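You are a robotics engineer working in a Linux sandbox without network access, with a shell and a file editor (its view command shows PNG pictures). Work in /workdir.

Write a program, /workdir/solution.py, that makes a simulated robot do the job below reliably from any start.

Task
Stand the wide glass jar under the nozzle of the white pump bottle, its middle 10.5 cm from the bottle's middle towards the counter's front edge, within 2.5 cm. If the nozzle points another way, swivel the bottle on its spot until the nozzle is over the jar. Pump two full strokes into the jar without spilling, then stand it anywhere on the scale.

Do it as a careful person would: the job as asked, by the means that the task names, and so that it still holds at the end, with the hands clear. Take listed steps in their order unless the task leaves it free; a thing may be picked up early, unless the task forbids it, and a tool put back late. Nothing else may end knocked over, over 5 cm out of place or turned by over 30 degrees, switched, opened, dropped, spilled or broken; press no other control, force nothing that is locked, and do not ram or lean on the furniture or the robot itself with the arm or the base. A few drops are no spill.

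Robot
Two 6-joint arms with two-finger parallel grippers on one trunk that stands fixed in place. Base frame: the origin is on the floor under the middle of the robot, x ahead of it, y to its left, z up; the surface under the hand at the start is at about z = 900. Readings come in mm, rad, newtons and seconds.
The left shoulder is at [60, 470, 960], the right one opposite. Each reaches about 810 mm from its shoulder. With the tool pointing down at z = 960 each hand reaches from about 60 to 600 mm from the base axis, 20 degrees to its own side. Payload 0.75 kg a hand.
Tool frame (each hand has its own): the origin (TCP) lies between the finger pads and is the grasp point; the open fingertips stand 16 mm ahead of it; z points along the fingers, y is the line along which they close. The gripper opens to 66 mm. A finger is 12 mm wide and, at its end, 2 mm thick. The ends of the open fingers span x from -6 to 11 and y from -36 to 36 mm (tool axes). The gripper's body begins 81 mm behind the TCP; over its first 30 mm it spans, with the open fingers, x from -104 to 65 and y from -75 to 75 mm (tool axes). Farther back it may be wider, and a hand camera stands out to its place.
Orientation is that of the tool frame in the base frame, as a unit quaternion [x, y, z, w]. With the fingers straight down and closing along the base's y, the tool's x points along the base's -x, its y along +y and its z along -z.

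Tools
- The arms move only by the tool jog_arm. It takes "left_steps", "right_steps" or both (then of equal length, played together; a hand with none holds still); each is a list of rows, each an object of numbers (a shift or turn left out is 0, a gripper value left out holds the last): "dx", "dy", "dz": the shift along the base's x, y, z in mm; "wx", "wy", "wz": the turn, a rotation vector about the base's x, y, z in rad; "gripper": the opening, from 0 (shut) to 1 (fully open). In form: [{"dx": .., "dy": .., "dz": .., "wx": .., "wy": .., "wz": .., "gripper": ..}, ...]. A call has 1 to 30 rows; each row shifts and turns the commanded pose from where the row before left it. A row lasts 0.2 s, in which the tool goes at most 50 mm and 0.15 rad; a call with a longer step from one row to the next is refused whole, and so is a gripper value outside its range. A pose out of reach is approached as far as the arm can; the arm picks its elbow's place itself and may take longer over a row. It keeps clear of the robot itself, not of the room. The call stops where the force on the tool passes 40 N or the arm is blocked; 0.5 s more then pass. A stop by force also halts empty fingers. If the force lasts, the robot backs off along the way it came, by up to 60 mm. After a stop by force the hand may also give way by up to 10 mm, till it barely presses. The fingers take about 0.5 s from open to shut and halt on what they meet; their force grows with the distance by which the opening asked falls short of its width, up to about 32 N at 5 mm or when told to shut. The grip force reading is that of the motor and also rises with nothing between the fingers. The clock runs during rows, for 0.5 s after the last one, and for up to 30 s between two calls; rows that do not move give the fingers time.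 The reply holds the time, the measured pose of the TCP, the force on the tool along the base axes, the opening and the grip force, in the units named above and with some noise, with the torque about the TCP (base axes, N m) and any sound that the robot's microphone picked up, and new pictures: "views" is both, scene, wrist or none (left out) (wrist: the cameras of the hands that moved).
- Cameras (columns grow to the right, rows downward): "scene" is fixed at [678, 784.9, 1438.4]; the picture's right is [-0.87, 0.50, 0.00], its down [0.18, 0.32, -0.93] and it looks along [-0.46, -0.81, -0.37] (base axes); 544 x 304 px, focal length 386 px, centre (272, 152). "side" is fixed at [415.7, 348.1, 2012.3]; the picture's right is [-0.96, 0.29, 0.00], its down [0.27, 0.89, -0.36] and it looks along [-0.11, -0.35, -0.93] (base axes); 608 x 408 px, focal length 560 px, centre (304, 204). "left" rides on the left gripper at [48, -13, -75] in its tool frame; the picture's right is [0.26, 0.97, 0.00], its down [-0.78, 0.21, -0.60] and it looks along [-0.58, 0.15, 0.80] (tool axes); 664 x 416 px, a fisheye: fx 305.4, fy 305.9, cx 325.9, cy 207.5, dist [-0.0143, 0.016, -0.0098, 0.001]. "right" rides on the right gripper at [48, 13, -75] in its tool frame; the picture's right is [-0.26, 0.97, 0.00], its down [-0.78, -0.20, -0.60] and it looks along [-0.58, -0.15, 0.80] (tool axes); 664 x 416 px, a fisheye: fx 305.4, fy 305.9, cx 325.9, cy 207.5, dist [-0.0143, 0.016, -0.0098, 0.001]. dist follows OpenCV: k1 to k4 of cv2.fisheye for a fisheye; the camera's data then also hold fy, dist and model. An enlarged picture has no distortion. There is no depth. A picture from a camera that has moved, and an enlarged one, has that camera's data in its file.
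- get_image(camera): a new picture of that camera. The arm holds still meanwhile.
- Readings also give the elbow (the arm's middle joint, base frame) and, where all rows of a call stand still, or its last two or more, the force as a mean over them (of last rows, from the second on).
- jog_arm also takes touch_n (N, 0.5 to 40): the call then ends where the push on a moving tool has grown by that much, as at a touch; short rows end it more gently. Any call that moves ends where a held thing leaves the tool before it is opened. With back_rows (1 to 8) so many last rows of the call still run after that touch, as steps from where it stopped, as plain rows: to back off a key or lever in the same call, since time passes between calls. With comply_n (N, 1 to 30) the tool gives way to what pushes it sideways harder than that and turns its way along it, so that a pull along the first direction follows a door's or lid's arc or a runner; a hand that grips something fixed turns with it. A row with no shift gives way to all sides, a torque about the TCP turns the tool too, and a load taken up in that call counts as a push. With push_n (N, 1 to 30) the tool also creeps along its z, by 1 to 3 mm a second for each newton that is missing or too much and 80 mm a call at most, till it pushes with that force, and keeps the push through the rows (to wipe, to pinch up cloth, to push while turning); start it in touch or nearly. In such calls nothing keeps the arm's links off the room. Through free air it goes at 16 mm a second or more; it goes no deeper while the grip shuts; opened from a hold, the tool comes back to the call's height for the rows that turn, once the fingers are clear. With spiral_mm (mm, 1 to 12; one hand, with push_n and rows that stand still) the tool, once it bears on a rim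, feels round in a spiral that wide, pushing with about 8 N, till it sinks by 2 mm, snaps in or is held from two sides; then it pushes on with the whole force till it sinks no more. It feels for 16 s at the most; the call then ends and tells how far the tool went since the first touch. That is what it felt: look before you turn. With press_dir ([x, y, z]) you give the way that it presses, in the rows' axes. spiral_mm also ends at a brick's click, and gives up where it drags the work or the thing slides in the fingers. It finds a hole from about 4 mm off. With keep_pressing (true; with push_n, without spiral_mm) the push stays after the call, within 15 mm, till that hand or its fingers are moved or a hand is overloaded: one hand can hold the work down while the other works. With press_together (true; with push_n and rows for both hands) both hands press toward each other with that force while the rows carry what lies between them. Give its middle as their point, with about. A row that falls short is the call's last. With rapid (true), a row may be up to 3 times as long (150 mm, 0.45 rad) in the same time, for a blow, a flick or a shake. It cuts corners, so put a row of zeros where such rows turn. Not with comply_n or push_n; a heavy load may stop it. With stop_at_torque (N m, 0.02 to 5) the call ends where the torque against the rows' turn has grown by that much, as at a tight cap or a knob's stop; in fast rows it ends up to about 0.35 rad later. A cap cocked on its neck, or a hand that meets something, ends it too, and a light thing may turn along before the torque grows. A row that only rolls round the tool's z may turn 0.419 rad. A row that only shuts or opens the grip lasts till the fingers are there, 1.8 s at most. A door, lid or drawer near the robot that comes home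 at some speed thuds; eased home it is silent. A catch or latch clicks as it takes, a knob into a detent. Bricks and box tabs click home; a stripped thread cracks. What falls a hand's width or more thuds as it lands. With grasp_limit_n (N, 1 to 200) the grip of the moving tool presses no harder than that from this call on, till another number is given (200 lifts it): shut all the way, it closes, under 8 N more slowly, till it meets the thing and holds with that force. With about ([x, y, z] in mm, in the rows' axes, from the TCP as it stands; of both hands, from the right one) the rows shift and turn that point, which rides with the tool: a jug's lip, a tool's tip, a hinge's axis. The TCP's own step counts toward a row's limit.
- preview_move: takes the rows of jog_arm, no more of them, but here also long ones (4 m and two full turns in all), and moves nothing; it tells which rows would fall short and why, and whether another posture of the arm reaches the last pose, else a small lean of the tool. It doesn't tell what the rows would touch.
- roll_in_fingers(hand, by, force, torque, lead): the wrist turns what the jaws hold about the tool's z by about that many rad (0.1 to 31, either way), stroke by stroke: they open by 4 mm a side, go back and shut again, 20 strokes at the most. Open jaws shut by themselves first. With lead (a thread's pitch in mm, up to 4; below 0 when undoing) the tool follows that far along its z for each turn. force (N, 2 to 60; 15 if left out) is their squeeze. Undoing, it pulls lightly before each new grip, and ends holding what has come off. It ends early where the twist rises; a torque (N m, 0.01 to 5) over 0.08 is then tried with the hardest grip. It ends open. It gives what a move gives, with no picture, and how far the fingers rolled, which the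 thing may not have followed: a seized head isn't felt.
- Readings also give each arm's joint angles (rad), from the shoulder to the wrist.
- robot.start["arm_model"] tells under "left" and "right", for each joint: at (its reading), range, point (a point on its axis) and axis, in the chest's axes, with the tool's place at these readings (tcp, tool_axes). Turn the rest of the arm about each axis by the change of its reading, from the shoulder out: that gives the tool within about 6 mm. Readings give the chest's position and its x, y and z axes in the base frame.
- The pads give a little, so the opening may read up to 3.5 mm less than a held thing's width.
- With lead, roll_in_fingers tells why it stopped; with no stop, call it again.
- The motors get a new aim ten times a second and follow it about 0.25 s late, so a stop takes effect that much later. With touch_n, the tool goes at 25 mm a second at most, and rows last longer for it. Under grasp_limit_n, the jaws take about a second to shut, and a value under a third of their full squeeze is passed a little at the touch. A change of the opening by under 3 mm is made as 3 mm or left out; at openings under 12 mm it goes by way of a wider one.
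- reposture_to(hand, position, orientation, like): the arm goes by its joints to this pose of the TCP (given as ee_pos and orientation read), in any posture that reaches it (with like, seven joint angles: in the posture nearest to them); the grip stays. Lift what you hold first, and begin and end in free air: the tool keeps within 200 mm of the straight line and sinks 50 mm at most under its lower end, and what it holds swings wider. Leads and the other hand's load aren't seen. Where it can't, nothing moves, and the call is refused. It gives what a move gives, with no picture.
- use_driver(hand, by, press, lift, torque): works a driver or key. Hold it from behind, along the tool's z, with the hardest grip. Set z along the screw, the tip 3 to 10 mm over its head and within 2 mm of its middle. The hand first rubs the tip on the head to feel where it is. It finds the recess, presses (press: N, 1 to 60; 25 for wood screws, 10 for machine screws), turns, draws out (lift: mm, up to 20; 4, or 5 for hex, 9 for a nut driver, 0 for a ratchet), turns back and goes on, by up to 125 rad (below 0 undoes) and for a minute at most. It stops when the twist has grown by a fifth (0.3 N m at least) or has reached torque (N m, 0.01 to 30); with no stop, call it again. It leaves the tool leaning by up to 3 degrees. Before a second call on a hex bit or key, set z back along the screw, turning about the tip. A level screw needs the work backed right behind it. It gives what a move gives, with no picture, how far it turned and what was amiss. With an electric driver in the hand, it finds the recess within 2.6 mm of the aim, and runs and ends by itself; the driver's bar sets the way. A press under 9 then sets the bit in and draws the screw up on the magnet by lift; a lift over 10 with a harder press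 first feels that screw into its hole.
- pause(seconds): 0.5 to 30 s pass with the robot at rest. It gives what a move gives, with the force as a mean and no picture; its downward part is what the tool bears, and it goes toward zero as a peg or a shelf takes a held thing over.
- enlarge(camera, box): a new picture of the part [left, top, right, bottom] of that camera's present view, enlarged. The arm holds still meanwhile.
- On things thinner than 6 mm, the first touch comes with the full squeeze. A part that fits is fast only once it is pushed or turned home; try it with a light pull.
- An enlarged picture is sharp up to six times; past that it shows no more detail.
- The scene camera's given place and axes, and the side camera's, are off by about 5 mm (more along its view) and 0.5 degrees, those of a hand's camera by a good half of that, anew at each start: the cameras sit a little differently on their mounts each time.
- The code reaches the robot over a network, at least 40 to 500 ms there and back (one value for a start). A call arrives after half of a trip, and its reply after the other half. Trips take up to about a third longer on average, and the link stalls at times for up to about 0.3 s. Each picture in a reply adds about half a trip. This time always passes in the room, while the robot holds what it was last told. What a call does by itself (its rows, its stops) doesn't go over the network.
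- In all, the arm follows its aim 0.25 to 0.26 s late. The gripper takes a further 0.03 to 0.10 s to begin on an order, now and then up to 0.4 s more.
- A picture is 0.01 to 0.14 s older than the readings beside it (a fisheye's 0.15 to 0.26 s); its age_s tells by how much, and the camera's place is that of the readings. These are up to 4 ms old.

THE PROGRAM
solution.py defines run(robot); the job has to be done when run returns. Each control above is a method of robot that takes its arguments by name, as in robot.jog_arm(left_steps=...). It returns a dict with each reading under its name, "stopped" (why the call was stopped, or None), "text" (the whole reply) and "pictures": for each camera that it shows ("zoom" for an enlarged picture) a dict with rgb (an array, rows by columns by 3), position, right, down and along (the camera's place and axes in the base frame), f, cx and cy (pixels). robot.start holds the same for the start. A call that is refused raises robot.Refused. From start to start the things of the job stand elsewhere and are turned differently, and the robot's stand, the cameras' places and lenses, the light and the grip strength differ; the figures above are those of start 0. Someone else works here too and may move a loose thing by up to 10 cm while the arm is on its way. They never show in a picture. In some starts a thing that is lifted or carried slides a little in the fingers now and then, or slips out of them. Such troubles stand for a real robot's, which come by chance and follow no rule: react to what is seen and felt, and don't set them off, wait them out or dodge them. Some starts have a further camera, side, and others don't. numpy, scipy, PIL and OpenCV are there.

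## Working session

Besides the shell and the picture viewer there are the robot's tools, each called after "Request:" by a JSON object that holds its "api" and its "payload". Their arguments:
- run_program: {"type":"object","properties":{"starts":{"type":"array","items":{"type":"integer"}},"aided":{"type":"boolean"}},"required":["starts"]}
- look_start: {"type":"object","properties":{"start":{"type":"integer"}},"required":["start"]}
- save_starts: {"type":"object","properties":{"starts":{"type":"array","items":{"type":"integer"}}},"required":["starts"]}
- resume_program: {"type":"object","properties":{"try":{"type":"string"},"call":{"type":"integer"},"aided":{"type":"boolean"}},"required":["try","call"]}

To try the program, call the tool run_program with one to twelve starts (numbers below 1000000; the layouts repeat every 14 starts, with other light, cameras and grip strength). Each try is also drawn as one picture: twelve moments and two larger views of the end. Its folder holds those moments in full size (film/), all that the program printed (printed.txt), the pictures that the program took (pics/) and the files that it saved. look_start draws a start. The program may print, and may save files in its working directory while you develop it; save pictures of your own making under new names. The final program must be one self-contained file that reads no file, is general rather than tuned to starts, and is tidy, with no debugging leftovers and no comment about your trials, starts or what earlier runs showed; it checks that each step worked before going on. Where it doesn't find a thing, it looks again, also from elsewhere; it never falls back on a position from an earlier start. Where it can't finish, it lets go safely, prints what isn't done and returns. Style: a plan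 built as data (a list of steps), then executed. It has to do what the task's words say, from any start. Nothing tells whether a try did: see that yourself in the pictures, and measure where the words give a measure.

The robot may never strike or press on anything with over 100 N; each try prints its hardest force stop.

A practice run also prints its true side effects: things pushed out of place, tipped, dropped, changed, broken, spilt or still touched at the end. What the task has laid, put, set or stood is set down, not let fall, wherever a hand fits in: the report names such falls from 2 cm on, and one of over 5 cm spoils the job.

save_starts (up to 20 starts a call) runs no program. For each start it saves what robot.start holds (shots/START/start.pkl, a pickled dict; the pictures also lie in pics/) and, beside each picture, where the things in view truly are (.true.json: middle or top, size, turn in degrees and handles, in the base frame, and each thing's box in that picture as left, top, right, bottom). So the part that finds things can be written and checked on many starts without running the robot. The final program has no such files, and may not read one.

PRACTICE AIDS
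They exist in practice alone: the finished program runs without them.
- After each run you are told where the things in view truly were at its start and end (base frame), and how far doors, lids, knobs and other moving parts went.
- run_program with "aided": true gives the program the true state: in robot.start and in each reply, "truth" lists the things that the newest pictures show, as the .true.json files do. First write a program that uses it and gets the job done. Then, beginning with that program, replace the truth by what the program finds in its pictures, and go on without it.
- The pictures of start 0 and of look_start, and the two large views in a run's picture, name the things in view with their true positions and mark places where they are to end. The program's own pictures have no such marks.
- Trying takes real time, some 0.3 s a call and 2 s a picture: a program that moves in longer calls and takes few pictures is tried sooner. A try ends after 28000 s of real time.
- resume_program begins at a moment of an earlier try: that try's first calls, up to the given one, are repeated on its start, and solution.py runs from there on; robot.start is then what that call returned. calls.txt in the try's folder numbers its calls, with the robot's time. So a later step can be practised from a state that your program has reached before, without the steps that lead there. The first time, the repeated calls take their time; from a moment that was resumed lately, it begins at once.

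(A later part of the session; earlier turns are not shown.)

```bash
cd /workdir; cat > summ.py <<'E'
import json,pickle,sys,glob,os
import numpy as np
for s in sorted(int(x) for x in os.listdir('shots')):
    d=pickle.load(open(f'shots/{s}/start.pkl','rb'))
    T=json.load(open(f'shots/{s}/pics/000_scene.true.json'))['things']
    print('==',s,list(d['pictures']), 'L',d['left_ee_pos'],'R',d['right_ee_pos'],'chest',d['chest position'])
    for c in ('scene','side'):
        if c in d['pictures']:
            p=d['pictures'][c]; print('   ',c,p['position'],p['along'],p['f'],p['rgb'].shape)
    for t in T:
        n=t['name']
        if n in('lid','art brush','kitchen scale tare button'): continue
        if 'pump' in n:
            h=np.array(t['handles'][0]);c=np.array(t['centre']); v=c-h
            print('   ',n,t['centre'],t['handles'],'noz',round(np.degrees(np.arctan2(v[1],v[0]))),round(np.hypot(*v[:2])),t['shut_open'])
        else: print('   ',n,t.get('centre',t.get('top')),t.get('size'),t.get('yaw'))
E
python3 summ.py
```

```text
== 0 ['scene', 'right', 'left', 'side'] L [300.4, 469.8, 1158.0] R [300.3, -470.3, 1158.7] chest [-0.2, 0.2, 959.9]
    scene [ 678.   784.9 1438.4] [-0.4638 -0.8068 -0.366 ] 386.1 (304, 544, 3)
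    side [ 415.7  348.1 2012.3] [-0.1051 -0.3453 -0.9326] 560.5 (408, 608, 3)
    rinsing jar [291.0, -170.0, 957.0] [84.0, 84.0, 115.0] -90.0
    supply counter [490.0, 0.0, 900.0] [1460.0, 460.0] -90.0
    pouring medium pump [503.0, -13.0, 1114.0] [[520.0, -13.0, 1126.0]] noz 180 17 [0.0, 20.0]
    kitchen scale pan [349.0, 200.0, 918.0] [146.0, 140.0] -90.0
    large paint bottle [400.0, 451.0, 974.0] [51.0, 51.0, 148.0] -98.0
    large paint bottle [390.0, 356.0, 974.0] [51.0, 51.0, 148.0] -67.0
    large paint bottle [421.0, 576.0, 974.0] [51.0, 51.0, 148.0] -94.0
    painting rag [531.0, -561.0, 901.0] None None
    kitchen scale [331.0, 200.0, 909.0] [170.0, 220.0, 18.0] -90.0
== 1 ['scene', 'right', 'left', 'side'] L [300.7, 470.3, 1158.4] R [300.2, -470.1, 1158.4] chest [0.1, 0.1, 960.0]
    scene [ 675.4 -798.8 1408.2] [-0.4633  0.8496 -0.252 ] 417.6 (304, 544, 3)
    side [ 370.1  -75.8 2083.3] [-0.1209  0.088  -0.9888] 560.5 (408, 608, 3)
    rinsing jar [310.0, -151.0, 957.0] [84.0, 84.0, 115.0] -90.0
    supply counter [490.0, 0.0, 900.0] [1460.0, 460.0] -90.0
    pouring medium pump [502.0, 25.0, 1114.0] [[519.0, 25.0, 1126.0]] noz 180 17 [0.0, 20.0]
    kitchen scale pan [368.0, 219.0, 918.0] [146.0, 140.0] -90.0
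    large paint bottle [418.0, 470.0, 974.0] [51.0, 51.0, 148.0] -98.0
    large paint bottle [409.0, 375.0, 974.0] [51.0, 51.0, 148.0] -67.0
    large paint bottle [440.0, 595.0, 974.0] [51.0, 51.0, 148.0] -94.0
    kitchen scale [350.0, 219.0, 909.0] [170.0, 220.0, 18.0] -90.0
    painting rag [531.0, -561.0, 901.0] None None
== 2 ['scene', 'right', 'left', 'side'] L [300.4, 470.5, 1157.8] R [300.4, -469.6, 1158.5] chest [-0.1, -0.2, 960.1]
    scene [ 519.6 -822.7 1515.7] [-0.2123  0.8877 -0.4085] 377.0 (304, 544, 3)
    side [ -30.1   56.2 2024.4] [ 0.427  -0.056  -0.9025] 484.2 (408, 608, 3)
    rinsing jar [331.0, -161.0, 957.0] [84.0, 84.0, 115.0] -83.0
    supply counter [490.0, 0.0, 900.0] [1460.0, 460.0] -90.0
    pouring medium pump [511.0, 24.0, 1114.0] [[528.0, 24.0, 1126.0]] noz 180 17 [0.0, 20.0]
    kitchen scale pan [352.0, 200.0, 918.0] [146.0, 140.0] -90.0
    large paint bottle [402.0, 451.0, 974.0] [51.0, 51.0, 148.0] -98.0
    large paint bottle [392.0, 356.0, 974.0] [51.0, 51.0, 148.0] -67.0
    large paint bottle [423.0, 576.0, 974.0] [51.0, 51.0, 148.0] -94.0
    painting rag [531.0, -561.0, 901.0] None None
    kitchen scale [334.0, 200.0, 909.0] [170.0, 220.0, 18.0] -90.0
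== 3 ['scene', 'right', 'left', 'side'] L [300.7, 470.3, 1157.8] R [300.4, -469.9, 1158.2] chest [-0.0, -0.1, 960.1]
    scene [ 517.5 -882.  1307.4] [-0.2189  0.9649 -0.1453] 417.6 (304, 544, 3)
    side [ -58.    48.9 2011. ] [ 0.4693 -0.0502 -0.8816] 483.0 (408, 608, 3)
    rinsing jar [326.0, -150.0, 957.0] [84.0, 84.0, 115.0] -83.0
    supply counter [490.0, 0.0, 900.0] [1460.0, 460.0] -90.0
    pouring medium pump [520.0, 13.0, 1114.0] [[537.0, 13.0, 1126.0]] noz 180 17 [0.0, 20.0]
    kitchen scale pan [368.0, 200.0, 918.0] [146.0, 140.0] -90.0
    large paint bottle [418.0, 451.0, 974.0] [51.0, 51.0, 148.0] -98.0
    large paint bottle [409.0, 356.0, 974.0] [51.0, 51.0, 148.0] -67.0
    large paint bottle [440.0, 576.0, 974.0] [51.0, 51.0, 148.0] -93.0
    painting rag [531.0, -561.0, 901.0] None None
    kitchen scale [350.0, 200.0, 909.0] [170.0, 220.0, 18.0] -90.0
== 4 ['scene', 'right', 'left', 'side'] L [300.2, 469.3, 1157.9] R [300.7, -469.8, 1158.2] chest [0.1, -0.2, 959.9]
    scene [ 536.7 -818.1 1522.9] [-0.2214  0.8814 -0.4172] 375.7 (304, 544, 3)
    side [ 489.4  227.4 2043.4] [-0.2122 -0.2231 -0.9514] 560.5 (408, 608, 3)
    rinsing jar [325.0, -120.0, 957.0] [84.0, 84.0, 115.0] -90.0
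    supply counter [490.0, 50.0, 900.0] [1460.0, 460.0] -90.0
    pouring medium pump [535.0, 35.0, 1114.0] [[552.0, 35.0, 1126.0]] noz 180 17 [0.0, 20.0]
    kitchen scale pan [383.0, 250.0, 918.0] [146.0, 140.0] -90.0
    large paint bottle [433.0, 501.0, 974.0] [51.0, 51.0, 148.0] -98.0
    large paint bottle [424.0, 406.0, 974.0] [51.0, 51.0, 148.0] -67.0
    large paint bottle [455.0, 626.0, 974.0] [51.0, 51.0, 148.0] -94.0
    kitchen scale [365.0, 250.0, 909.0] [170.0, 220.0, 18.0] -90.0
    painting rag [531.0, -511.0, 901.0] None None
== 5 ['scene', 'right', 'left', 'side'] L [300.0, 470.2, 1157.8] R [300.3, -469.7, 1158.3] chest [-0.3, -0.1, 960.0]
    scene [ 615.6  777.6 1524.8] [-0.3583 -0.8195 -0.4473] 355.7 (304, 544, 3)
    side [ -65.6  111.4 2013.8] [ 0.4528 -0.1078 -0.8851] 499.1 (408, 608, 3)
    rinsing jar [293.0, -170.0, 957.0] [84.0, 84.0, 115.0] -90.0
    supply counter [490.0, 0.0, 900.0] [1460.0, 460.0] -90.0
    pouring medium pump [505.0, 19.0, 1114.0] [[522.0, 19.0, 1126.0]] noz 180 17 [0.0, 20.0]
    kitchen scale pan [351.0, 200.0, 918.0] [146.0, 140.0] -90.0
    large paint bottle [401.0, 451.0, 974.0] [51.0, 51.0, 148.0] -98.0
    large paint bottle [392.0, 356.0, 974.0] [51.0, 51.0, 148.0] -67.0
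    large paint bottle [423.0, 576.0, 974.0] [51.0, 51.0, 148.0] -94.0
    painting rag [531.0, -561.0, 901.0] None None
    kitchen scale [333.0, 200.0, 909.0] [170.0, 220.0, 18.0] -90.0
== 6 ['scene', 'right', 'left', 'side'] L [300.1, 470.3, 1157.9] R [300.3, -470.4, 1158.3] chest [-0.1, -0.0, 960.1]
    scene [ 721.5 -764.4 1424.8] [-0.5198  0.8135 -0.2609] 417.6 (304, 544, 3)
    side [ 603.2   10.4 2032. ] [-0.3305 -0.0078 -0.9438] 481.9 (408, 608, 3)
    rinsing jar [295.0, -118.0, 957.0] [84.0, 84.0, 115.0] -176.0
    supply counter [490.0, 50.0, 900.0] [1460.0, 460.0] -90.0
    pouring medium pump [511.0, 63.0, 1114.0] [[528.0, 63.0, 1126.0]] noz 180 17 [0.0, 20.0]
    kitchen scale pan [357.0, 250.0, 918.0] [146.0, 140.0] -90.0
    large paint bottle [407.0, 501.0, 974.0] [51.0, 51.0, 148.0] -98.0
    large paint bottle [397.0, 406.0, 974.0] [51.0, 51.0, 148.0] -67.0
    large paint bottle [428.0, 626.0, 974.0] [51.0, 51.0, 148.0] -94.0
    kitchen scale [339.0, 250.0, 909.0] [170.0, 220.0, 18.0] -90.0
    painting rag [531.0, -511.0, 901.0] None None
== 7 ['scene', 'right', 'left', 'side'] L [300.4, 470.5, 1158.0] R [300.7, -470.0, 1157.9] chest [-0.1, -0.1, 960.2]
    scene [ 698.3 -797.5 1428.8] [-0.4822  0.8334 -0.2699] 417.6 (304, 544, 3)
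    side [ 551.2  205.5 2036.7] [-0.2893 -0.1508 -0.9453] 560.5 (408, 608, 3)
    rinsing jar [371.0, -112.0, 957.0] [84.0, 84.0, 115.0] -96.0
    supply counter [490.0, 50.0, 900.0] [1460.0, 460.0] -90.0
    pouring medium pump [503.0, 35.0, 1114.0] [[520.0, 35.0, 1126.0]] noz 180 17 [0.0, 20.0]
    kitchen scale pan [368.0, 267.0, 918.0] [146.0, 140.0] -90.0
    large paint bottle [409.0, 423.0, 974.0] [51.0, 51.0, 148.0] -67.0
    large paint bottle [418.0, 518.0, 974.0] [51.0, 51.0, 148.0] -98.0
    large paint bottle [440.0, 643.0, 974.0] [51.0, 51.0, 148.0] -94.0
    kitchen scale [350.0, 267.0, 909.0] [170.0, 220.0, 18.0] -90.0
    painting rag [531.0, -511.0, 901.0] None None
== 8 ['scene', 'right', 'left', 'side'] L [300.1, 470.4, 1158.1] R [300.2, -470.4, 1158.6] chest [-0.1, 0.1, 960.3]
    scene [ 479.4  826.1 1520.2] [-0.1422 -0.8834 -0.4466] 339.1 (304, 544, 3)
    side [ 383.2 -130.1 2074.4] [-0.1243  0.1649 -0.9784] 560.5 (408, 608, 3)
    rinsing jar [296.0, -162.0, 957.0] [84.0, 84.0, 115.0] -1.0
    supply counter [490.0, 0.0, 900.0] [1460.0, 460.0] -90.0
    pouring medium pump [519.0, 15.0, 1114.0] [[536.0, 15.0, 1126.0]] noz 180 17 [0.0, 20.0]
    kitchen scale pan [368.0, 200.0, 918.0] [146.0, 140.0] -90.0
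    large paint bottle [418.0, 451.0, 974.0] [51.0, 51.0, 148.0] -98.0
    large paint bottle [409.0, 356.0, 974.0] [51.0, 51.0, 148.0] -67.0
    large paint bottle [440.0, 576.0, 974.0] [51.0, 51.0, 148.0] -93.0
    painting rag [531.0, -561.0, 901.0] None None
    kitchen scale [350.0, 200.0, 909.0] [170.0, 220.0, 18.0] -90.0
== 9 ['scene', 'right', 'left', 'side'] L [300.3, 470.1, 1158.1] R [300.4, -470.3, 1158.1] chest [-0.0, -0.1, 960.1]
    scene [  747.  -1163.1  1502.3] [-0.3304  0.9065 -0.2629] 417.6 (304, 544, 3)
    side [ 288.9  204.3 2067.2] [ 0.0724 -0.1771 -0.9815] 560.5 (408, 608, 3)
    rinsing jar [387.0, -163.0, 957.0] [84.0, 84.0, 115.0] -175.0
    supply counter [540.0, 0.0, 900.0] [1460.0, 460.0] -90.0
    pouring medium pump [558.0, 15.0, 1114.0] [[575.0, 15.0, 1126.0]] noz 180 17 [0.0, 20.0]
    kitchen scale pan [418.0, 207.0, 918.0] [146.0, 140.0] -90.0
    large paint bottle [468.0, 458.0, 974.0] [51.0, 51.0, 148.0] -98.0
    large paint bottle [459.0, 363.0, 974.0] [51.0, 51.0, 148.0] -67.0
    large paint bottle [490.0, 584.0, 974.0] [51.0, 51.0, 148.0] -94.0
    kitchen scale [400.0, 207.0, 909.0] [170.0, 220.0, 18.0] -90.0
    painting rag [581.0, -561.0, 901.0] None None
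== 10 ['scene', 'right', 'left', 'side'] L [300.4, 469.8, 1158.4] R [300.0, -470.5, 1158.8] chest [0.1, -0.2, 960.0]
    scene [  513.8 -1211.8  1469.7] [-0.1762  0.9571 -0.2301] 417.6 (304, 544, 3)
    side [ 608.9 -125.7 2028.7] [-0.358   0.1169 -0.9264] 507.7 (408, 608, 3)
    rinsing jar [341.0, -110.0, 957.0] [84.0, 84.0, 115.0] -174.0
    supply counter [490.0, 50.0, 900.0] [1460.0, 460.0] -90.0
    pouring medium pump [500.0, 45.0, 1114.0] [[517.0, 45.0, 1126.0]] noz 180 17 [0.0, 20.0]
    kitchen scale pan [368.0, 250.0, 918.0] [146.0, 140.0] -90.0
    large paint bottle [418.0, 501.0, 974.0] [51.0, 51.0, 148.0] -98.0
    large paint bottle [409.0, 406.0, 974.0] [51.0, 51.0, 148.0] -67.0
    large paint bottle [440.0, 626.0, 974.0] [51.0, 51.0, 148.0] -93.0
    kitchen scale [350.0, 250.0, 909.0] [170.0, 220.0, 18.0] -90.0
    painting rag [531.0, -511.0, 901.0] None None
== 11 ['scene', 'right', 'left', 'side'] L [300.4, 470.4, 1157.9] R [300.6, -470.1, 1158.3] chest [0.0, 0.0, 960.1]
    scene [ 621.1 -808.1 1519.6] [-0.3165  0.8612 -0.3976] 404.6 (304, 544, 3)
    side [ 580.7 -115.6 2055.4] [-0.2483  0.0397 -0.9679] 560.5 (408, 608, 3)
    rinsing jar [360.0, -103.0, 957.0] [84.0, 84.0, 115.0] -90.0
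    supply counter [540.0, 50.0, 900.0] [1460.0, 460.0] -90.0
    pouring medium pump [576.0, 31.0, 1114.0] [[593.0, 31.0, 1126.0]] noz 180 17 [0.0, 20.0]
    kitchen scale pan [418.0, 267.0, 918.0] [146.0, 140.0] -90.0
    large paint bottle [459.0, 423.0, 974.0] [51.0, 51.0, 148.0] -67.0
    large paint bottle [468.0, 518.0, 974.0] [51.0, 51.0, 148.0] -98.0
    large paint bottle [490.0, 643.0, 974.0] [51.0, 51.0, 148.0] -94.0
    kitchen scale [400.0, 267.0, 909.0] [170.0, 220.0, 18.0] -90.0
    painting rag [581.0, -511.0, 901.0] None None
== 12 ['scene', 'right', 'left', 'side'] L [300.7, 470.3, 1158.0] R [300.5, -470.3, 1158.3] chest [0.2, 0.1, 960.1]
    scene [ 711.  -775.9 1416.5] [-0.5062  0.8221 -0.2606] 417.6 (304, 544, 3)
    side [   6.9  130.5 2030.1] [ 0.3979 -0.0266 -0.917 ] 490.5 (408, 608, 3)
    rinsing jar [310.0, -170.0, 957.0] [84.0, 84.0, 115.0] -90.0
    supply counter [490.0, 0.0, 900.0] [1460.0, 460.0] -90.0
    pouring medium pump [513.0, 14.0, 1114.0] [[530.0, 14.0, 1126.0]] noz 180 17 [0.0, 20.0]
    kitchen scale pan [368.0, 200.0, 918.0] [146.0, 140.0] -90.0
    large paint bottle [418.0, 451.0, 974.0] [51.0, 51.0, 148.0] -98.0
    large paint bottle [409.0, 356.0, 974.0] [51.0, 51.0, 148.0] -67.0
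    large paint bottle [440.0, 576.0, 974.0] [51.0, 51.0, 148.0] -93.0
    painting rag [531.0, -561.0, 901.0] None None
    kitchen scale [350.0, 200.0, 909.0] [170.0, 220.0, 18.0] -90.0
== 13 ['scene', 'right', 'left', 'side'] L [300.0, 469.5, 1158.0] R [300.8, -469.6, 1158.3] chest [-0.1, -0.0, 960.0]
    scene [ 433.2 -860.3 1459.4] [-0.1682  0.9316 -0.3223] 409.4 (304, 544, 3)
    side [ 107.8  -56.8 2068.1] [ 0.2037  0.1045 -0.9734] 477.7 (408, 608, 3)
    rinsing jar [322.0, -170.0, 957.0] [84.0, 84.0, 115.0] -90.0
    supply counter [490.0, 0.0, 900.0] [1460.0, 460.0] -90.0
    pouring medium pump [505.0, 15.0, 1114.0] [[522.0, 15.0, 1126.0]] noz 180 17 [0.0, 20.0]
    kitchen scale pan [380.0, 200.0, 918.0] [146.0, 140.0] -90.0
    large paint bottle [430.0, 451.0, 974.0] [51.0, 51.0, 148.0] -98.0
    large paint bottle [421.0, 356.0, 974.0] [51.0, 51.0, 148.0] -67.0
    large paint bottle [452.0, 576.0, 974.0] [51.0, 51.0, 148.0] -94.0
    painting rag [531.0, -561.0, 901.0] None None
    kitchen scale [362.0, 200.0, 909.0] [170.0, 220.0, 18.0] -90.0
== 14 ['scene', 'right', 'left', 'side'] L [300.3, 469.7, 1158.0] R [300.3, -469.9, 1158.5] chest [0.0, -0.1, 960.0]
    scene [ 534.   807.5 1530.6] [-0.2343 -0.8601 -0.4531] 344.7 (304, 544, 3)
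    side [  39.7   -2.2 2059.6] [ 0.2279  0.114  -0.967 ] 458.2 (408, 608, 3)
    rinsing jar [291.0, -170.0, 957.0] [84.0, 84.0, 115.0] -90.0
    supply counter [490.0, 0.0, 900.0] [1460.0, 460.0] -90.0
    pouring medium pump [503.0, -13.0, 1114.0] [[520.0, -13.0, 1126.0]] noz 180 17 [0.0, 20.0]
    kitchen scale pan [349.0, 200.0, 918.0] [146.0, 140.0] -90.0
    large paint bottle [400.0, 451.0, 974.0] [51.0, 51.0, 148.0] -98.0
    large paint bottle [390.0, 356.0, 974.0] [51.0, 51.0, 148.0] -67.0
    large paint bottle [421.0, 576.0, 974.0] [51.0, 51.0, 148.0] -94.0
    painting rag [531.0, -561.0, 901.0] None None
    kitchen scale [331.0, 200.0, 909.0] [170.0, 220.0, 18.0] -90.0
== 15 ['scene', 'right', 'left', 'side'] L [300.8, 470.2, 1158.2] R [300.2, -470.1, 1158.5] chest [-0.0, 0.1, 959.9]
    scene [ 646.2 -802.6 1439.1] [-0.4201  0.8604 -0.2884] 417.6 (304, 544, 3)
    side [ -67.9  -38.5 2016.4] [ 0.4461  0.0356 -0.8943] 485.2 (408, 608, 3)
    rinsing jar [310.0, -151.0, 957.0] [84.0, 84.0, 115.0] -90.0
    supply counter [490.0, 0.0, 900.0] [1460.0, 460.0] -90.0
    pouring medium pump [502.0, 25.0, 1114.0] [[519.0, 25.0, 1126.0]] noz 180 17 [0.0, 20.0]
    kitchen scale pan [368.0, 219.0, 918.0] [146.0, 140.0] -90.0
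    large paint bottle [418.0, 470.0, 974.0] [51.0, 51.0, 148.0] -98.0
    large paint bottle [409.0, 375.0, 974.0] [51.0, 51.0, 148.0] -67.0
    large paint bottle [440.0, 595.0, 974.0] [51.0, 51.0, 148.0] -94.0
    kitchen scale [350.0, 219.0, 909.0] [170.0, 220.0, 18.0] -90.0
    painting rag [531.0, -561.0, 901.0] None None
== 16 ['scene', 'right', 'left', 'side'] L [300.4, 470.6, 1157.8] R [300.3, -469.6, 1158.4] chest [0.1, 0.1, 960.1]
    scene [ 570.7 -824.8 1472.3] [-0.2964  0.8928 -0.3393] 408.0 (304, 544, 3)
    side [ 209.8  -31.6 2084. ] [ 0.0634  0.047  -0.9969] 471.3 (408, 608, 3)
    rinsing jar [331.0, -161.0, 957.0] [84.0, 84.0, 115.0] -83.0
    supply counter [490.0, 0.0, 900.0] [1460.0, 460.0] -90.0
    pouring medium pump [511.0, 24.0, 1114.0] [[528.0, 24.0, 1126.0]] noz 180 17 [0.0, 20.0]
    kitchen scale pan [352.0, 200.0, 918.0] [146.0, 140.0] -90.0
    large paint bottle [402.0, 451.0, 974.0] [51.0, 51.0, 148.0] -98.0
    large paint bottle [392.0, 356.0, 974.0] [51.0, 51.0, 148.0] -67.0
    large paint bottle [423.0, 576.0, 974.0] [51.0, 51.0, 148.0] -94.0
    painting rag [531.0, -561.0, 901.0] None None
    kitchen scale [334.0, 200.0, 909.0] [170.0, 220.0, 18.0] -90.0
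== 17 ['scene', 'right', 'left', 'side'] L [300.5, 470.4, 1157.9] R [300.4, -469.8, 1158.1] chest [0.1, 0.1, 959.9]
    scene [ 543.8 -860.5 1381.6] [-0.2783  0.9334 -0.2266] 417.6 (304, 544, 3)
    side [ 117.6   60.3 2066.3] [ 0.2433 -0.0868 -0.9661] 510.7 (408, 608, 3)
    rinsing jar [326.0, -150.0, 957.0] [84.0, 84.0, 115.0] -83.0
    supply counter [490.0, 0.0, 900.0] [1460.0, 460.0] -90.0
    pouring medium pump [520.0, 13.0, 1114.0] [[537.0, 13.0, 1126.0]] noz 180 17 [0.0, 20.0]
    kitchen scale pan [368.0, 200.0, 918.0] [146.0, 140.0] -90.0
    large paint bottle [418.0, 451.0, 974.0] [51.0, 51.0, 148.0] -98.0
    large paint bottle [409.0, 356.0, 974.0] [51.0, 51.0, 148.0] -67.0
    large paint bottle [440.0, 576.0, 974.0] [51.0, 51.0, 148.0] -93.0
    painting rag [531.0, -561.0, 901.0] None None
    kitchen scale [350.0, 200.0, 909.0] [170.0, 220.0, 18.0] -90.0
== 18 ['scene', 'right', 'left', 'side'] L [300.3, 469.5, 1158.2] R [300.8, -469.9, 1158.3] chest [0.0, -0.0, 960.0]
    scene [ 571.7 -849.7 1403.1] [-0.2884  0.9261 -0.2432] 417.6 (304, 544, 3)
    side [ 147.1 -323.  2014.4] [ 0.1847  0.3709 -0.9101] 560.5 (408, 608, 3)
    rinsing jar [325.0, -120.0, 957.0] [84.0, 84.0, 115.0] -90.0
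    supply counter [490.0, 50.0, 900.0] [1460.0, 460.0] -90.0
    pouring medium pump [535.0, 35.0, 1114.0] [[552.0, 35.0, 1126.0]] noz 180 17 [0.0, 20.0]
    kitchen scale pan [383.0, 250.0, 918.0] [146.0, 140.0] -90.0
    large paint bottle [433.0, 501.0, 974.0] [51.0, 51.0, 148.0] -98.0
    large paint bottle [424.0, 406.0, 974.0] [51.0, 51.0, 148.0] -67.0
    large paint bottle [455.0, 626.0, 974.0] [51.0, 51.0, 148.0] -94.0
    kitchen scale [365.0, 250.0, 909.0] [170.0, 220.0, 18.0] -90.0
    painting rag [531.0, -511.0, 901.0] None None
== 19 ['scene', 'right', 'left', 'side'] L [300.2, 470.3, 1157.8] R [300.3, -469.6, 1158.3] chest [-0.2, 0.1, 960.0]
    scene [ 485.  -843.8 1474.7] [-0.1407  0.9301 -0.3392] 409.0 (304, 544, 3)
    side [ 196.5  214.7 2060. ] [ 0.0866 -0.1936 -0.9773] 560.5 (408, 608, 3)
    rinsing jar [293.0, -170.0, 957.0] [84.0, 84.0, 115.0] -90.0
    supply counter [490.0, 0.0, 900.0] [1460.0, 460.0] -90.0
    pouring medium pump [505.0, 19.0, 1114.0] [[522.0, 19.0, 1126.0]] noz 180 17 [0.0, 20.0]
    kitchen scale pan [351.0, 200.0, 918.0] [146.0, 140.0] -90.0
    large paint bottle [401.0, 451.0, 974.0] [51.0, 51.0, 148.0] -98.0
    large paint bottle [392.0, 356.0, 974.0] [51.0, 51.0, 148.0] -67.0
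    large paint bottle [423.0, 576.0, 974.0] [51.0, 51.0, 148.0] -94.0
    painting rag [531.0, -561.0, 901.0] None None
    kitchen scale [333.0, 200.0, 909.0] [170.0, 220.0, 18.0] -90.0
```

```bash
cd /workdir; cat > mont.py <<'E'
import sys,cv2,numpy as np
def mont(files,out,cols,scale=1.0,labels=None):
    ims=[cv2.imread(f) if isinstance(f,str) else f for f in files]
    ims=[cv2.resize(i,None,fx=scale,fy=scale,interpolation=cv2.INTER_AREA if scale<1 else cv2.INTER_CUBIC) for i in ims]
    h=max(i.shape[0] for i in ims);w=max(i.shape[1] for i in ims)
    rows=(len(ims)+cols-1)//cols
    M=np.zeros((rows*h,cols*w,3),np.uint8)
    for k,i in enumerate(ims):
        r,c=divmod(k,cols); M[r*h:r*h+i.shape[0],c*w:c*w+i.shape[1]]=i
        t=labels[k] if labels else (files[k][-30:] if isinstance(files[k],str) else str(k))
        cv2.putText(M,str(t),(c*w+3,r*h+14),0,0.45,(0,0,0),3);cv2.putText(M,str(t),(c*w+3,r*h+14),0,0.45,(0,255,255),1)
    cv2.imwrite(out,M)
if __name__=='__main__':
    mont(sys.argv[4:],sys.argv[1],int(sys.argv[2]),float(sys.argv[3]))
E
mkdir -p v; python3 mont.py v/a.png 3 1 shots/{1,2,3,4,5,6,7,8,9}/pics/000_side.png;  python3 mont.py v/b.png 3 1 shots/{1,2,3,4,5,6,7,8,9,10,11,12}/pics/000_scene.png
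```

```text
(no output)
```

View /workdir/v/a.png

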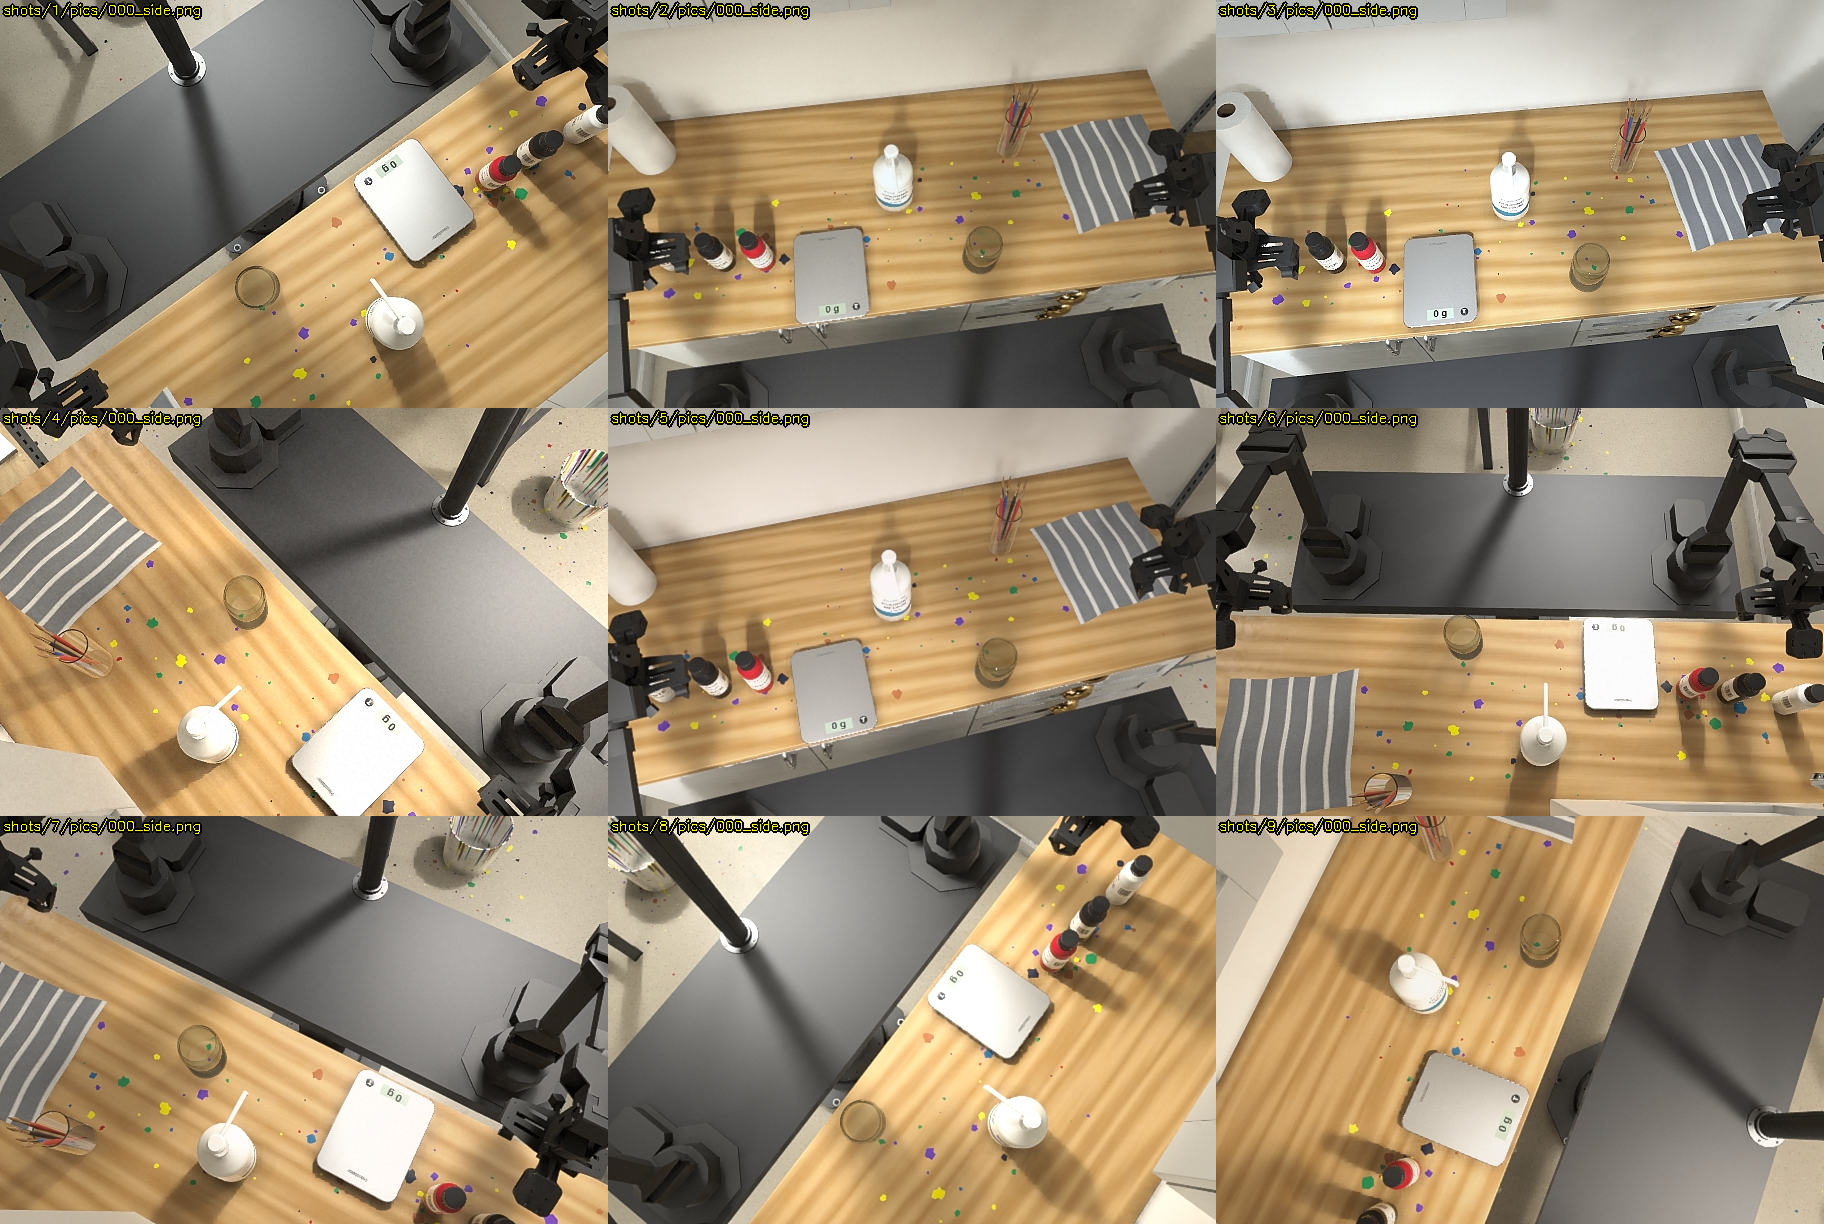

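View /workdir/v/b.png

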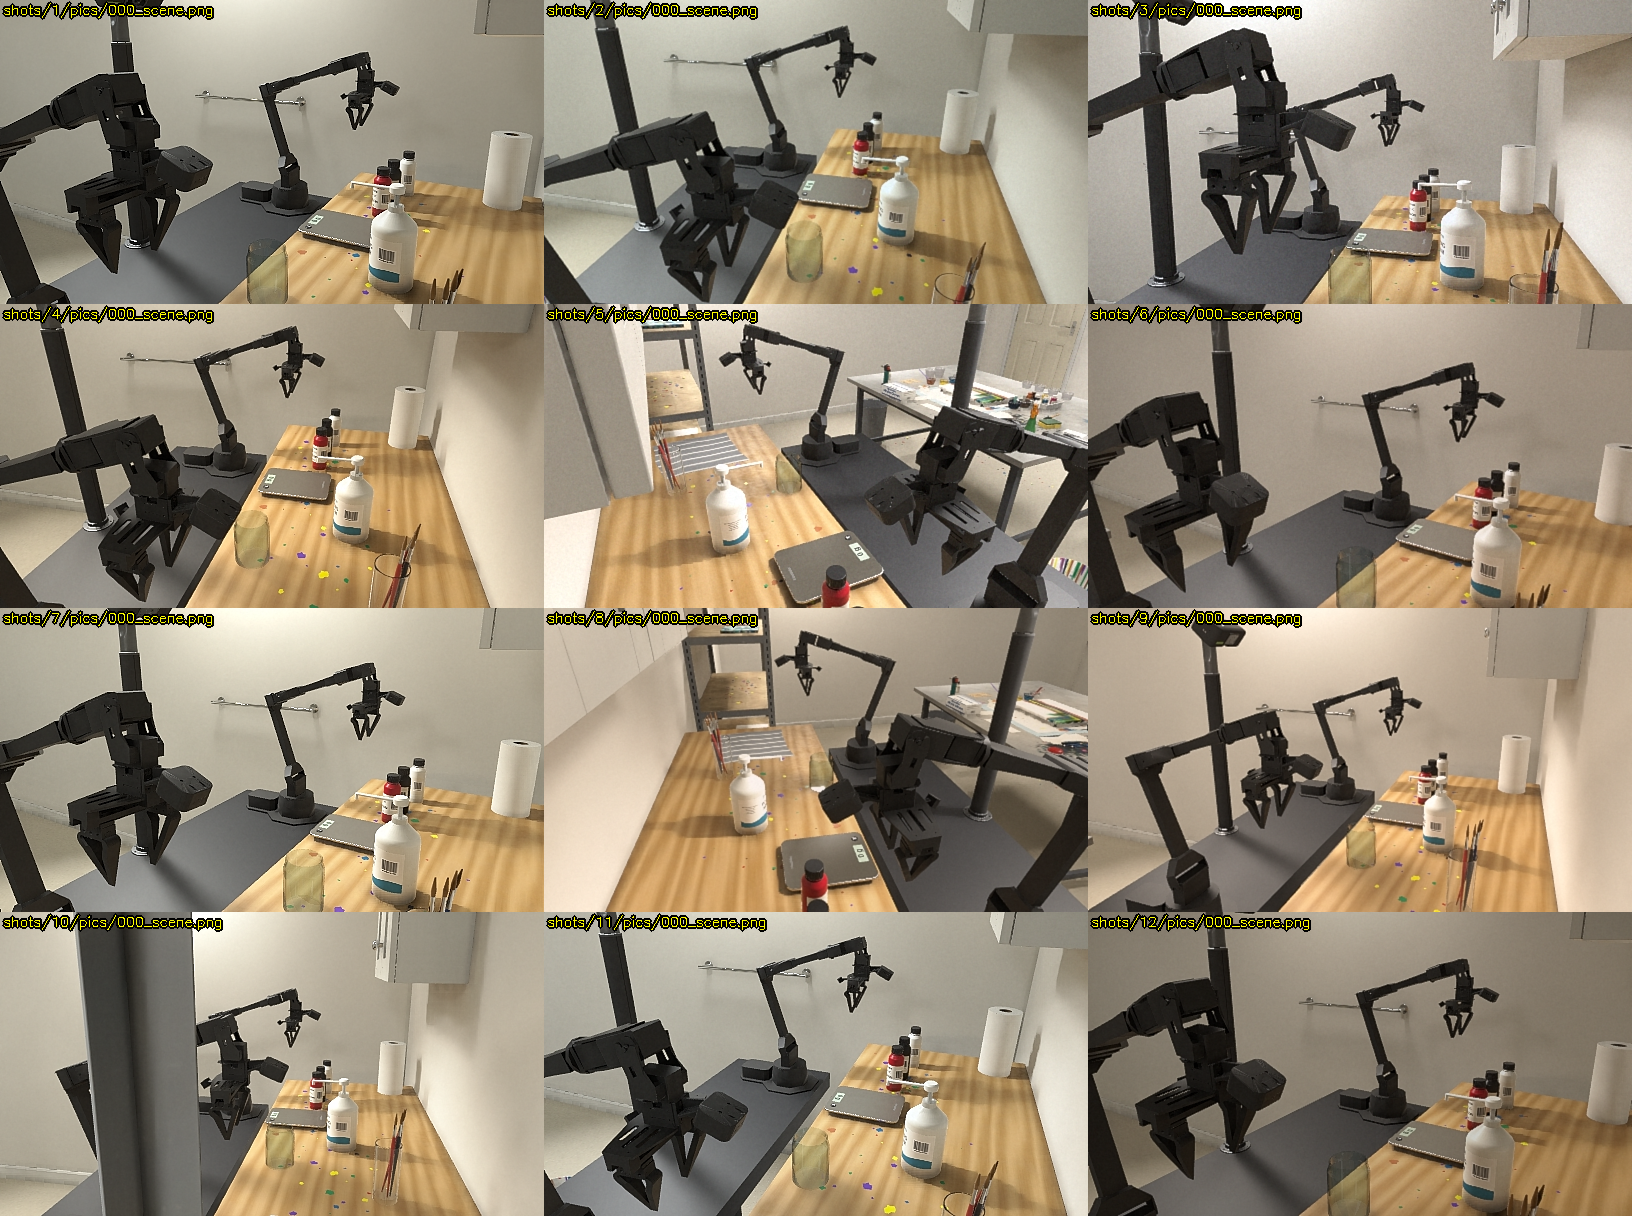

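Request:
{"api": "save_starts", "payload": {"starts": [20,21,22,23,24,25,26,27,28,29,30,31,32,33,34,35,36,37,38,39]}}

```text
shots/20: start.pkl, pics/000_scene.true.json, pics/000_right.true.json, pics/000_left.true.json, pics/000_side.true.json
shots/21: start.pkl, pics/000_scene.true.json, pics/000_right.true.json, pics/000_left.true.json, pics/000_side.true.json
shots/22: start.pkl, pics/000_scene.true.json, pics/000_right.true.json, pics/000_left.true.json, pics/000_side.true.json
shots/23: start.pkl, pics/000_scene.true.json, pics/000_right.true.json, pics/000_left.true.json, pics/000_side.true.json
shots/24: start.pkl, pics/000_scene.true.json, pics/000_right.true.json, pics/000_left.true.json, pics/000_side.true.json
shots/25: start.pkl, pics/000_scene.true.json, pics/000_right.true.json, pics/000_left.true.json, pics/000_side.true.json
shots/26: start.pkl, pics/000_scene.true.json, pics/000_right.true.json, pics/000_left.true.json, pics/000_side.true.json
shots/27: start.pkl, pics/000_scene.true.json, pics/000_right.true.json, pics/000_left.true.json, pics/000_side.true.json
shots/28: start.pkl, pics/000_scene.true.json, pics/000_right.true.json, pics/000_left.true.json, pics/000_side.true.json
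shots/29: start.pkl, pics/000_scene.true.json, pics/000_right.true.json, pics/000_left.true.json, pics/000_side.true.json
shots/30: start.pkl, pics/000_scene.true.json, pics/000_right.true.json, pics/000_left.true.json, pics/000_side.true.json
shots/31: start.pkl, pics/000_scene.true.json, pics/000_right.true.json, pics/000_left.true.json, pics/000_side.true.json
shots/32: start.pkl, pics/000_scene.true.json, pics/000_right.true.json, pics/000_left.true.json, pics/000_side.true.json
shots/33: start.pkl, pics/000_scene.true.json, pics/000_right.true.json, pics/000_left.true.json, pics/000_side.true.json
shots/34: start.pkl, pics/000_scene.true.json, pics/000_right.true.json, pics/000_left.true.json, pics/000_side.true.json
shots/35: start.pkl, pics/000_scene.true.json, pics/000_right.true.json, pics/000_left.true.json, pics/000_side.true.json
shots/36: start.pkl, pics/000_scene.true.json, pics/000_right.true.json, pics/000_left.true.json, pics/000_side.true.json
shots/37: start.pkl, pics/000_scene.true.json, pics/000_right.true.json, pics/000_left.true.json, pics/000_side.true.json
shots/38: start.pkl, pics/000_scene.true.json, pics/000_right.true.json, pics/000_left.true.json, pics/000_side.true.json
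shots/39: start.pkl, pics/000_scene.true.json, pics/000_right.true.json, pics/000_left.true.json, pics/000_side.true.json
```

Request:
{"api": "save_starts", "payload": {"starts": [1001,2002,3004,4005,5007,6008,70010,80011,90013,100014,200016,300017,400019,500020,600022,700023,800025,900026,999998,123456]}}

```text
shots/1001: start.pkl, pics/000_scene.true.json, pics/000_right.true.json, pics/000_left.true.json, pics/000_side.true.json
shots/2002: start.pkl, pics/000_scene.true.json, pics/000_right.true.json, pics/000_left.true.json, pics/000_side.true.json
shots/3004: start.pkl, pics/000_scene.true.json, pics/000_right.true.json, pics/000_left.true.json, pics/000_side.true.json
shots/4005: start.pkl, pics/000_scene.true.json, pics/000_right.true.json, pics/000_left.true.json, pics/000_side.true.json
shots/5007: start.pkl, pics/000_scene.true.json, pics/000_right.true.json, pics/000_left.true.json, pics/000_side.true.json
shots/6008: start.pkl, pics/000_scene.true.json, pics/000_right.true.json, pics/000_left.true.json, pics/000_side.true.json
shots/70010: start.pkl, pics/000_scene.true.json, pics/000_right.true.json, pics/000_left.true.json, pics/000_side.true.json
shots/80011: start.pkl, pics/000_scene.true.json, pics/000_right.true.json, pics/000_left.true.json, pics/000_side.true.json
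shots/90013: start.pkl, pics/000_scene.true.json, pics/000_right.true.json, pics/000_left.true.json, pics/000_side.true.json
shots/100014: start.pkl, pics/000_scene.true.json, pics/000_right.true.json, pics/000_left.true.json, pics/000_side.true.json
shots/200016: start.pkl, pics/000_scene.true.json, pics/000_right.true.json, pics/000_left.true.json, pics/000_side.true.json
shots/300017: start.pkl, pics/000_scene.true.json, pics/000_right.true.json, pics/000_left.true.json, pics/000_side.true.json
shots/400019: start.pkl, pics/000_scene.true.json, pics/000_right.true.json, pics/000_left.true.json, pics/000_side.true.json
shots/500020: start.pkl, pics/000_scene.true.json, pics/000_right.true.json, pics/000_left.true.json, pics/000_side.true.json
shots/600022: start.pkl, pics/000_scene.true.json, pics/000_right.true.json, pics/000_left.true.json, pics/000_side.true.json
shots/700023: start.pkl, pics/000_scene.true.json, pics/000_right.true.json, pics/000_left.true.json, pics/000_side.true.json
shots/800025: start.pkl, pics/000_scene.true.json, pics/000_right.true.json, pics/000_left.true.json, pics/000_side.true.json
shots/900026: start.pkl, pics/000_scene.true.json, pics/000_right.true.json, pics/000_left.true.json, pics/000_side.true.json
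shots/999998: start.pkl, pics/000_scene.true.json, pics/000_right.true.json, pics/000_left.true.json, pics/000_side.true.json
shots/123456: start.pkl, pics/000_scene.true.json, pics/000_right.true.json, pics/000_left.true.json, pics/000_side.true.json
```

```bash
cd /workdir; python3 summ.py | grep -E "^==|pump" | cut -c1-130 | paste - - | awk '{$0=$0};1' | sed -e 's/L \[.*pouring medium//' | tail -40
```

```text
== 20 ['scene', 'right', 'left', 'side']  pump [511.0, 63.0, 1114.0] [[528.0, 63.0, 1126.0]] noz 180 17 [0.0, 20.0]
== 21 ['scene', 'right', 'left', 'side']  pump [503.0, 35.0, 1114.0] [[520.0, 35.0, 1126.0]] noz 180 17 [0.0, 20.0]
== 22 ['scene', 'right', 'left', 'side']  pump [519.0, 15.0, 1114.0] [[536.0, 15.0, 1126.0]] noz 180 17 [0.0, 20.0]
== 23 ['scene', 'right', 'left', 'side']  pump [558.0, 15.0, 1114.0] [[575.0, 15.0, 1126.0]] noz 180 17 [0.0, 20.0]
== 24 ['scene', 'right', 'left', 'side']  pump [500.0, 45.0, 1114.0] [[517.0, 45.0, 1126.0]] noz 180 17 [0.0, 20.0]
== 25 ['scene', 'right', 'left', 'side']  pump [576.0, 31.0, 1114.0] [[593.0, 31.0, 1126.0]] noz 180 17 [0.0, 20.0]
== 26 ['scene', 'right', 'left', 'side']  pump [513.0, 14.0, 1114.0] [[530.0, 14.0, 1126.0]] noz 180 17 [0.0, 20.0]
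== 27 ['scene', 'right', 'left', 'side']  pump [505.0, 15.0, 1114.0] [[522.0, 15.0, 1126.0]] noz 180 17 [0.0, 20.0]
== 28 ['scene', 'right', 'left', 'side']  pump [503.0, -13.0, 1114.0] [[520.0, -13.0, 1126.0]] noz 180 17 [0.0, 20.0]
== 29 ['scene', 'right', 'left', 'side']  pump [502.0, 25.0, 1114.0] [[519.0, 25.0, 1126.0]] noz 180 17 [0.0, 20.0]
== 30 ['scene', 'right', 'left', 'side']  pump [511.0, 24.0, 1114.0] [[528.0, 24.0, 1126.0]] noz 180 17 [0.0, 20.0]
== 31 ['scene', 'right', 'left', 'side']  pump [520.0, 13.0, 1114.0] [[537.0, 13.0, 1126.0]] noz 180 17 [0.0, 20.0]
== 32 ['scene', 'right', 'left', 'side']  pump [535.0, 35.0, 1114.0] [[552.0, 35.0, 1126.0]] noz 180 17 [0.0, 20.0]
== 33 ['scene', 'right', 'left', 'side']  pump [505.0, 19.0, 1114.0] [[522.0, 19.0, 1126.0]] noz 180 17 [0.0, 20.0]
== 34 ['scene', 'right', 'left', 'side']  pump [511.0, 63.0, 1114.0] [[528.0, 63.0, 1126.0]] noz 180 17 [0.0, 20.0]
== 35 ['scene', 'right', 'left', 'side']  pump [503.0, 35.0, 1114.0] [[520.0, 35.0, 1126.0]] noz 180 17 [0.0, 20.0]
== 36 ['scene', 'right', 'left', 'side']  pump [519.0, 15.0, 1114.0] [[536.0, 15.0, 1126.0]] noz 180 17 [0.0, 20.0]
== 37 ['scene', 'right', 'left', 'side']  pump [558.0, 15.0, 1114.0] [[575.0, 15.0, 1126.0]] noz 180 17 [0.0, 20.0]
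== 38 ['scene', 'right', 'left', 'side']  pump [500.0, 45.0, 1114.0] [[517.0, 45.0, 1126.0]] noz 180 17 [0.0, 20.0]
== 39 ['scene', 'right', 'left', 'side']  pump [576.0, 31.0, 1114.0] [[593.0, 31.0, 1126.0]] noz 180 17 [0.0, 20.0]
== 1001 ['scene', 'right', 'left', 'side']  pump [503.0, 35.0, 1114.0] [[520.0, 35.0, 1126.0]] noz 180 17 [0.0, 20.0]
== 2002 ['scene', 'right', 'left', 'side']  pump [503.0, -13.0, 1114.0] [[520.0, -13.0, 1126.0]] noz 180 17 [0.0, 20.0]
== 3004 ['scene', 'right', 'left', 'side']  pump [519.0, 15.0, 1114.0] [[536.0, 15.0, 1126.0]] noz 180 17 [0.0, 20.0]
== 4005 ['scene', 'right', 'left', 'side']  pump [502.0, 25.0, 1114.0] [[519.0, 25.0, 1126.0]] noz 180 17 [0.0, 20.0]
== 5007 ['scene', 'right', 'left', 'side']  pump [558.0, 15.0, 1114.0] [[575.0, 15.0, 1126.0]] noz 180 17 [0.0, 20.0]
== 6008 ['scene', 'right', 'left', 'side']  pump [511.0, 24.0, 1114.0] [[528.0, 24.0, 1126.0]] noz 180 17 [0.0, 20.0]
== 70010 ['scene', 'right', 'left', 'side']  pump [500.0, 45.0, 1114.0] [[517.0, 45.0, 1126.0]] noz 180 17 [0.0, 20.0]
== 80011 ['scene', 'right', 'left', 'side']  pump [502.0, 25.0, 1114.0] [[519.0, 25.0, 1126.0]] noz 180 17 [0.0, 20.0]
== 90013 ['scene', 'right', 'left', 'side']  pump [503.0, 35.0, 1114.0] [[520.0, 35.0, 1126.0]] noz 180 17 [0.0, 20.0]
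== 100014 ['scene', 'right', 'left', 'side']  pump [513.0, 14.0, 1114.0] [[530.0, 14.0, 1126.0]] noz 180 17 [0.0, 20.0]
== 123456 ['scene', 'right', 'left', 'side']  pump [535.0, 35.0, 1114.0] [[552.0, 35.0, 1126.0]] noz 180 17 [0.0, 20.0]
== 200016 ['scene', 'right', 'left', 'side']  pump [513.0, 14.0, 1114.0] [[530.0, 14.0, 1126.0]] noz 180 17 [0.0, 20.0]
== 300017 ['scene', 'right', 'left', 'side']  pump [576.0, 31.0, 1114.0] [[593.0, 31.0, 1126.0]] noz 180 17 [0.0, 20.0]
== 400019 ['scene', 'right', 'left', 'side']  pump [576.0, 31.0, 1114.0] [[593.0, 31.0, 1126.0]] noz 180 17 [0.0, 20.0]
== 500020 ['scene', 'right', 'left', 'side']  pump [500.0, 45.0, 1114.0] [[517.0, 45.0, 1126.0]] noz 180 17 [0.0, 20.0]
== 600022 ['scene', 'right', 'left', 'side']  pump [500.0, 45.0, 1114.0] [[517.0, 45.0, 1126.0]] noz 180 17 [0.0, 20.0]
== 700023 ['scene', 'right', 'left', 'side']  pump [558.0, 15.0, 1114.0] [[575.0, 15.0, 1126.0]] noz 180 17 [0.0, 20.0]
== 800025 ['scene', 'right', 'left', 'side']  pump [558.0, 15.0, 1114.0] [[575.0, 15.0, 1126.0]] noz 180 17 [0.0, 20.0]
== 900026 ['scene', 'right', 'left', 'side']  pump [519.0, 15.0, 1114.0] [[536.0, 15.0, 1126.0]] noz 180 17 [0.0, 20.0]
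== 999998 ['scene', 'right', 'left', 'side']  pump [511.0, 63.0, 1114.0] [[528.0, 63.0, 1126.0]] noz 180 17 [0.0, 20.0]
```

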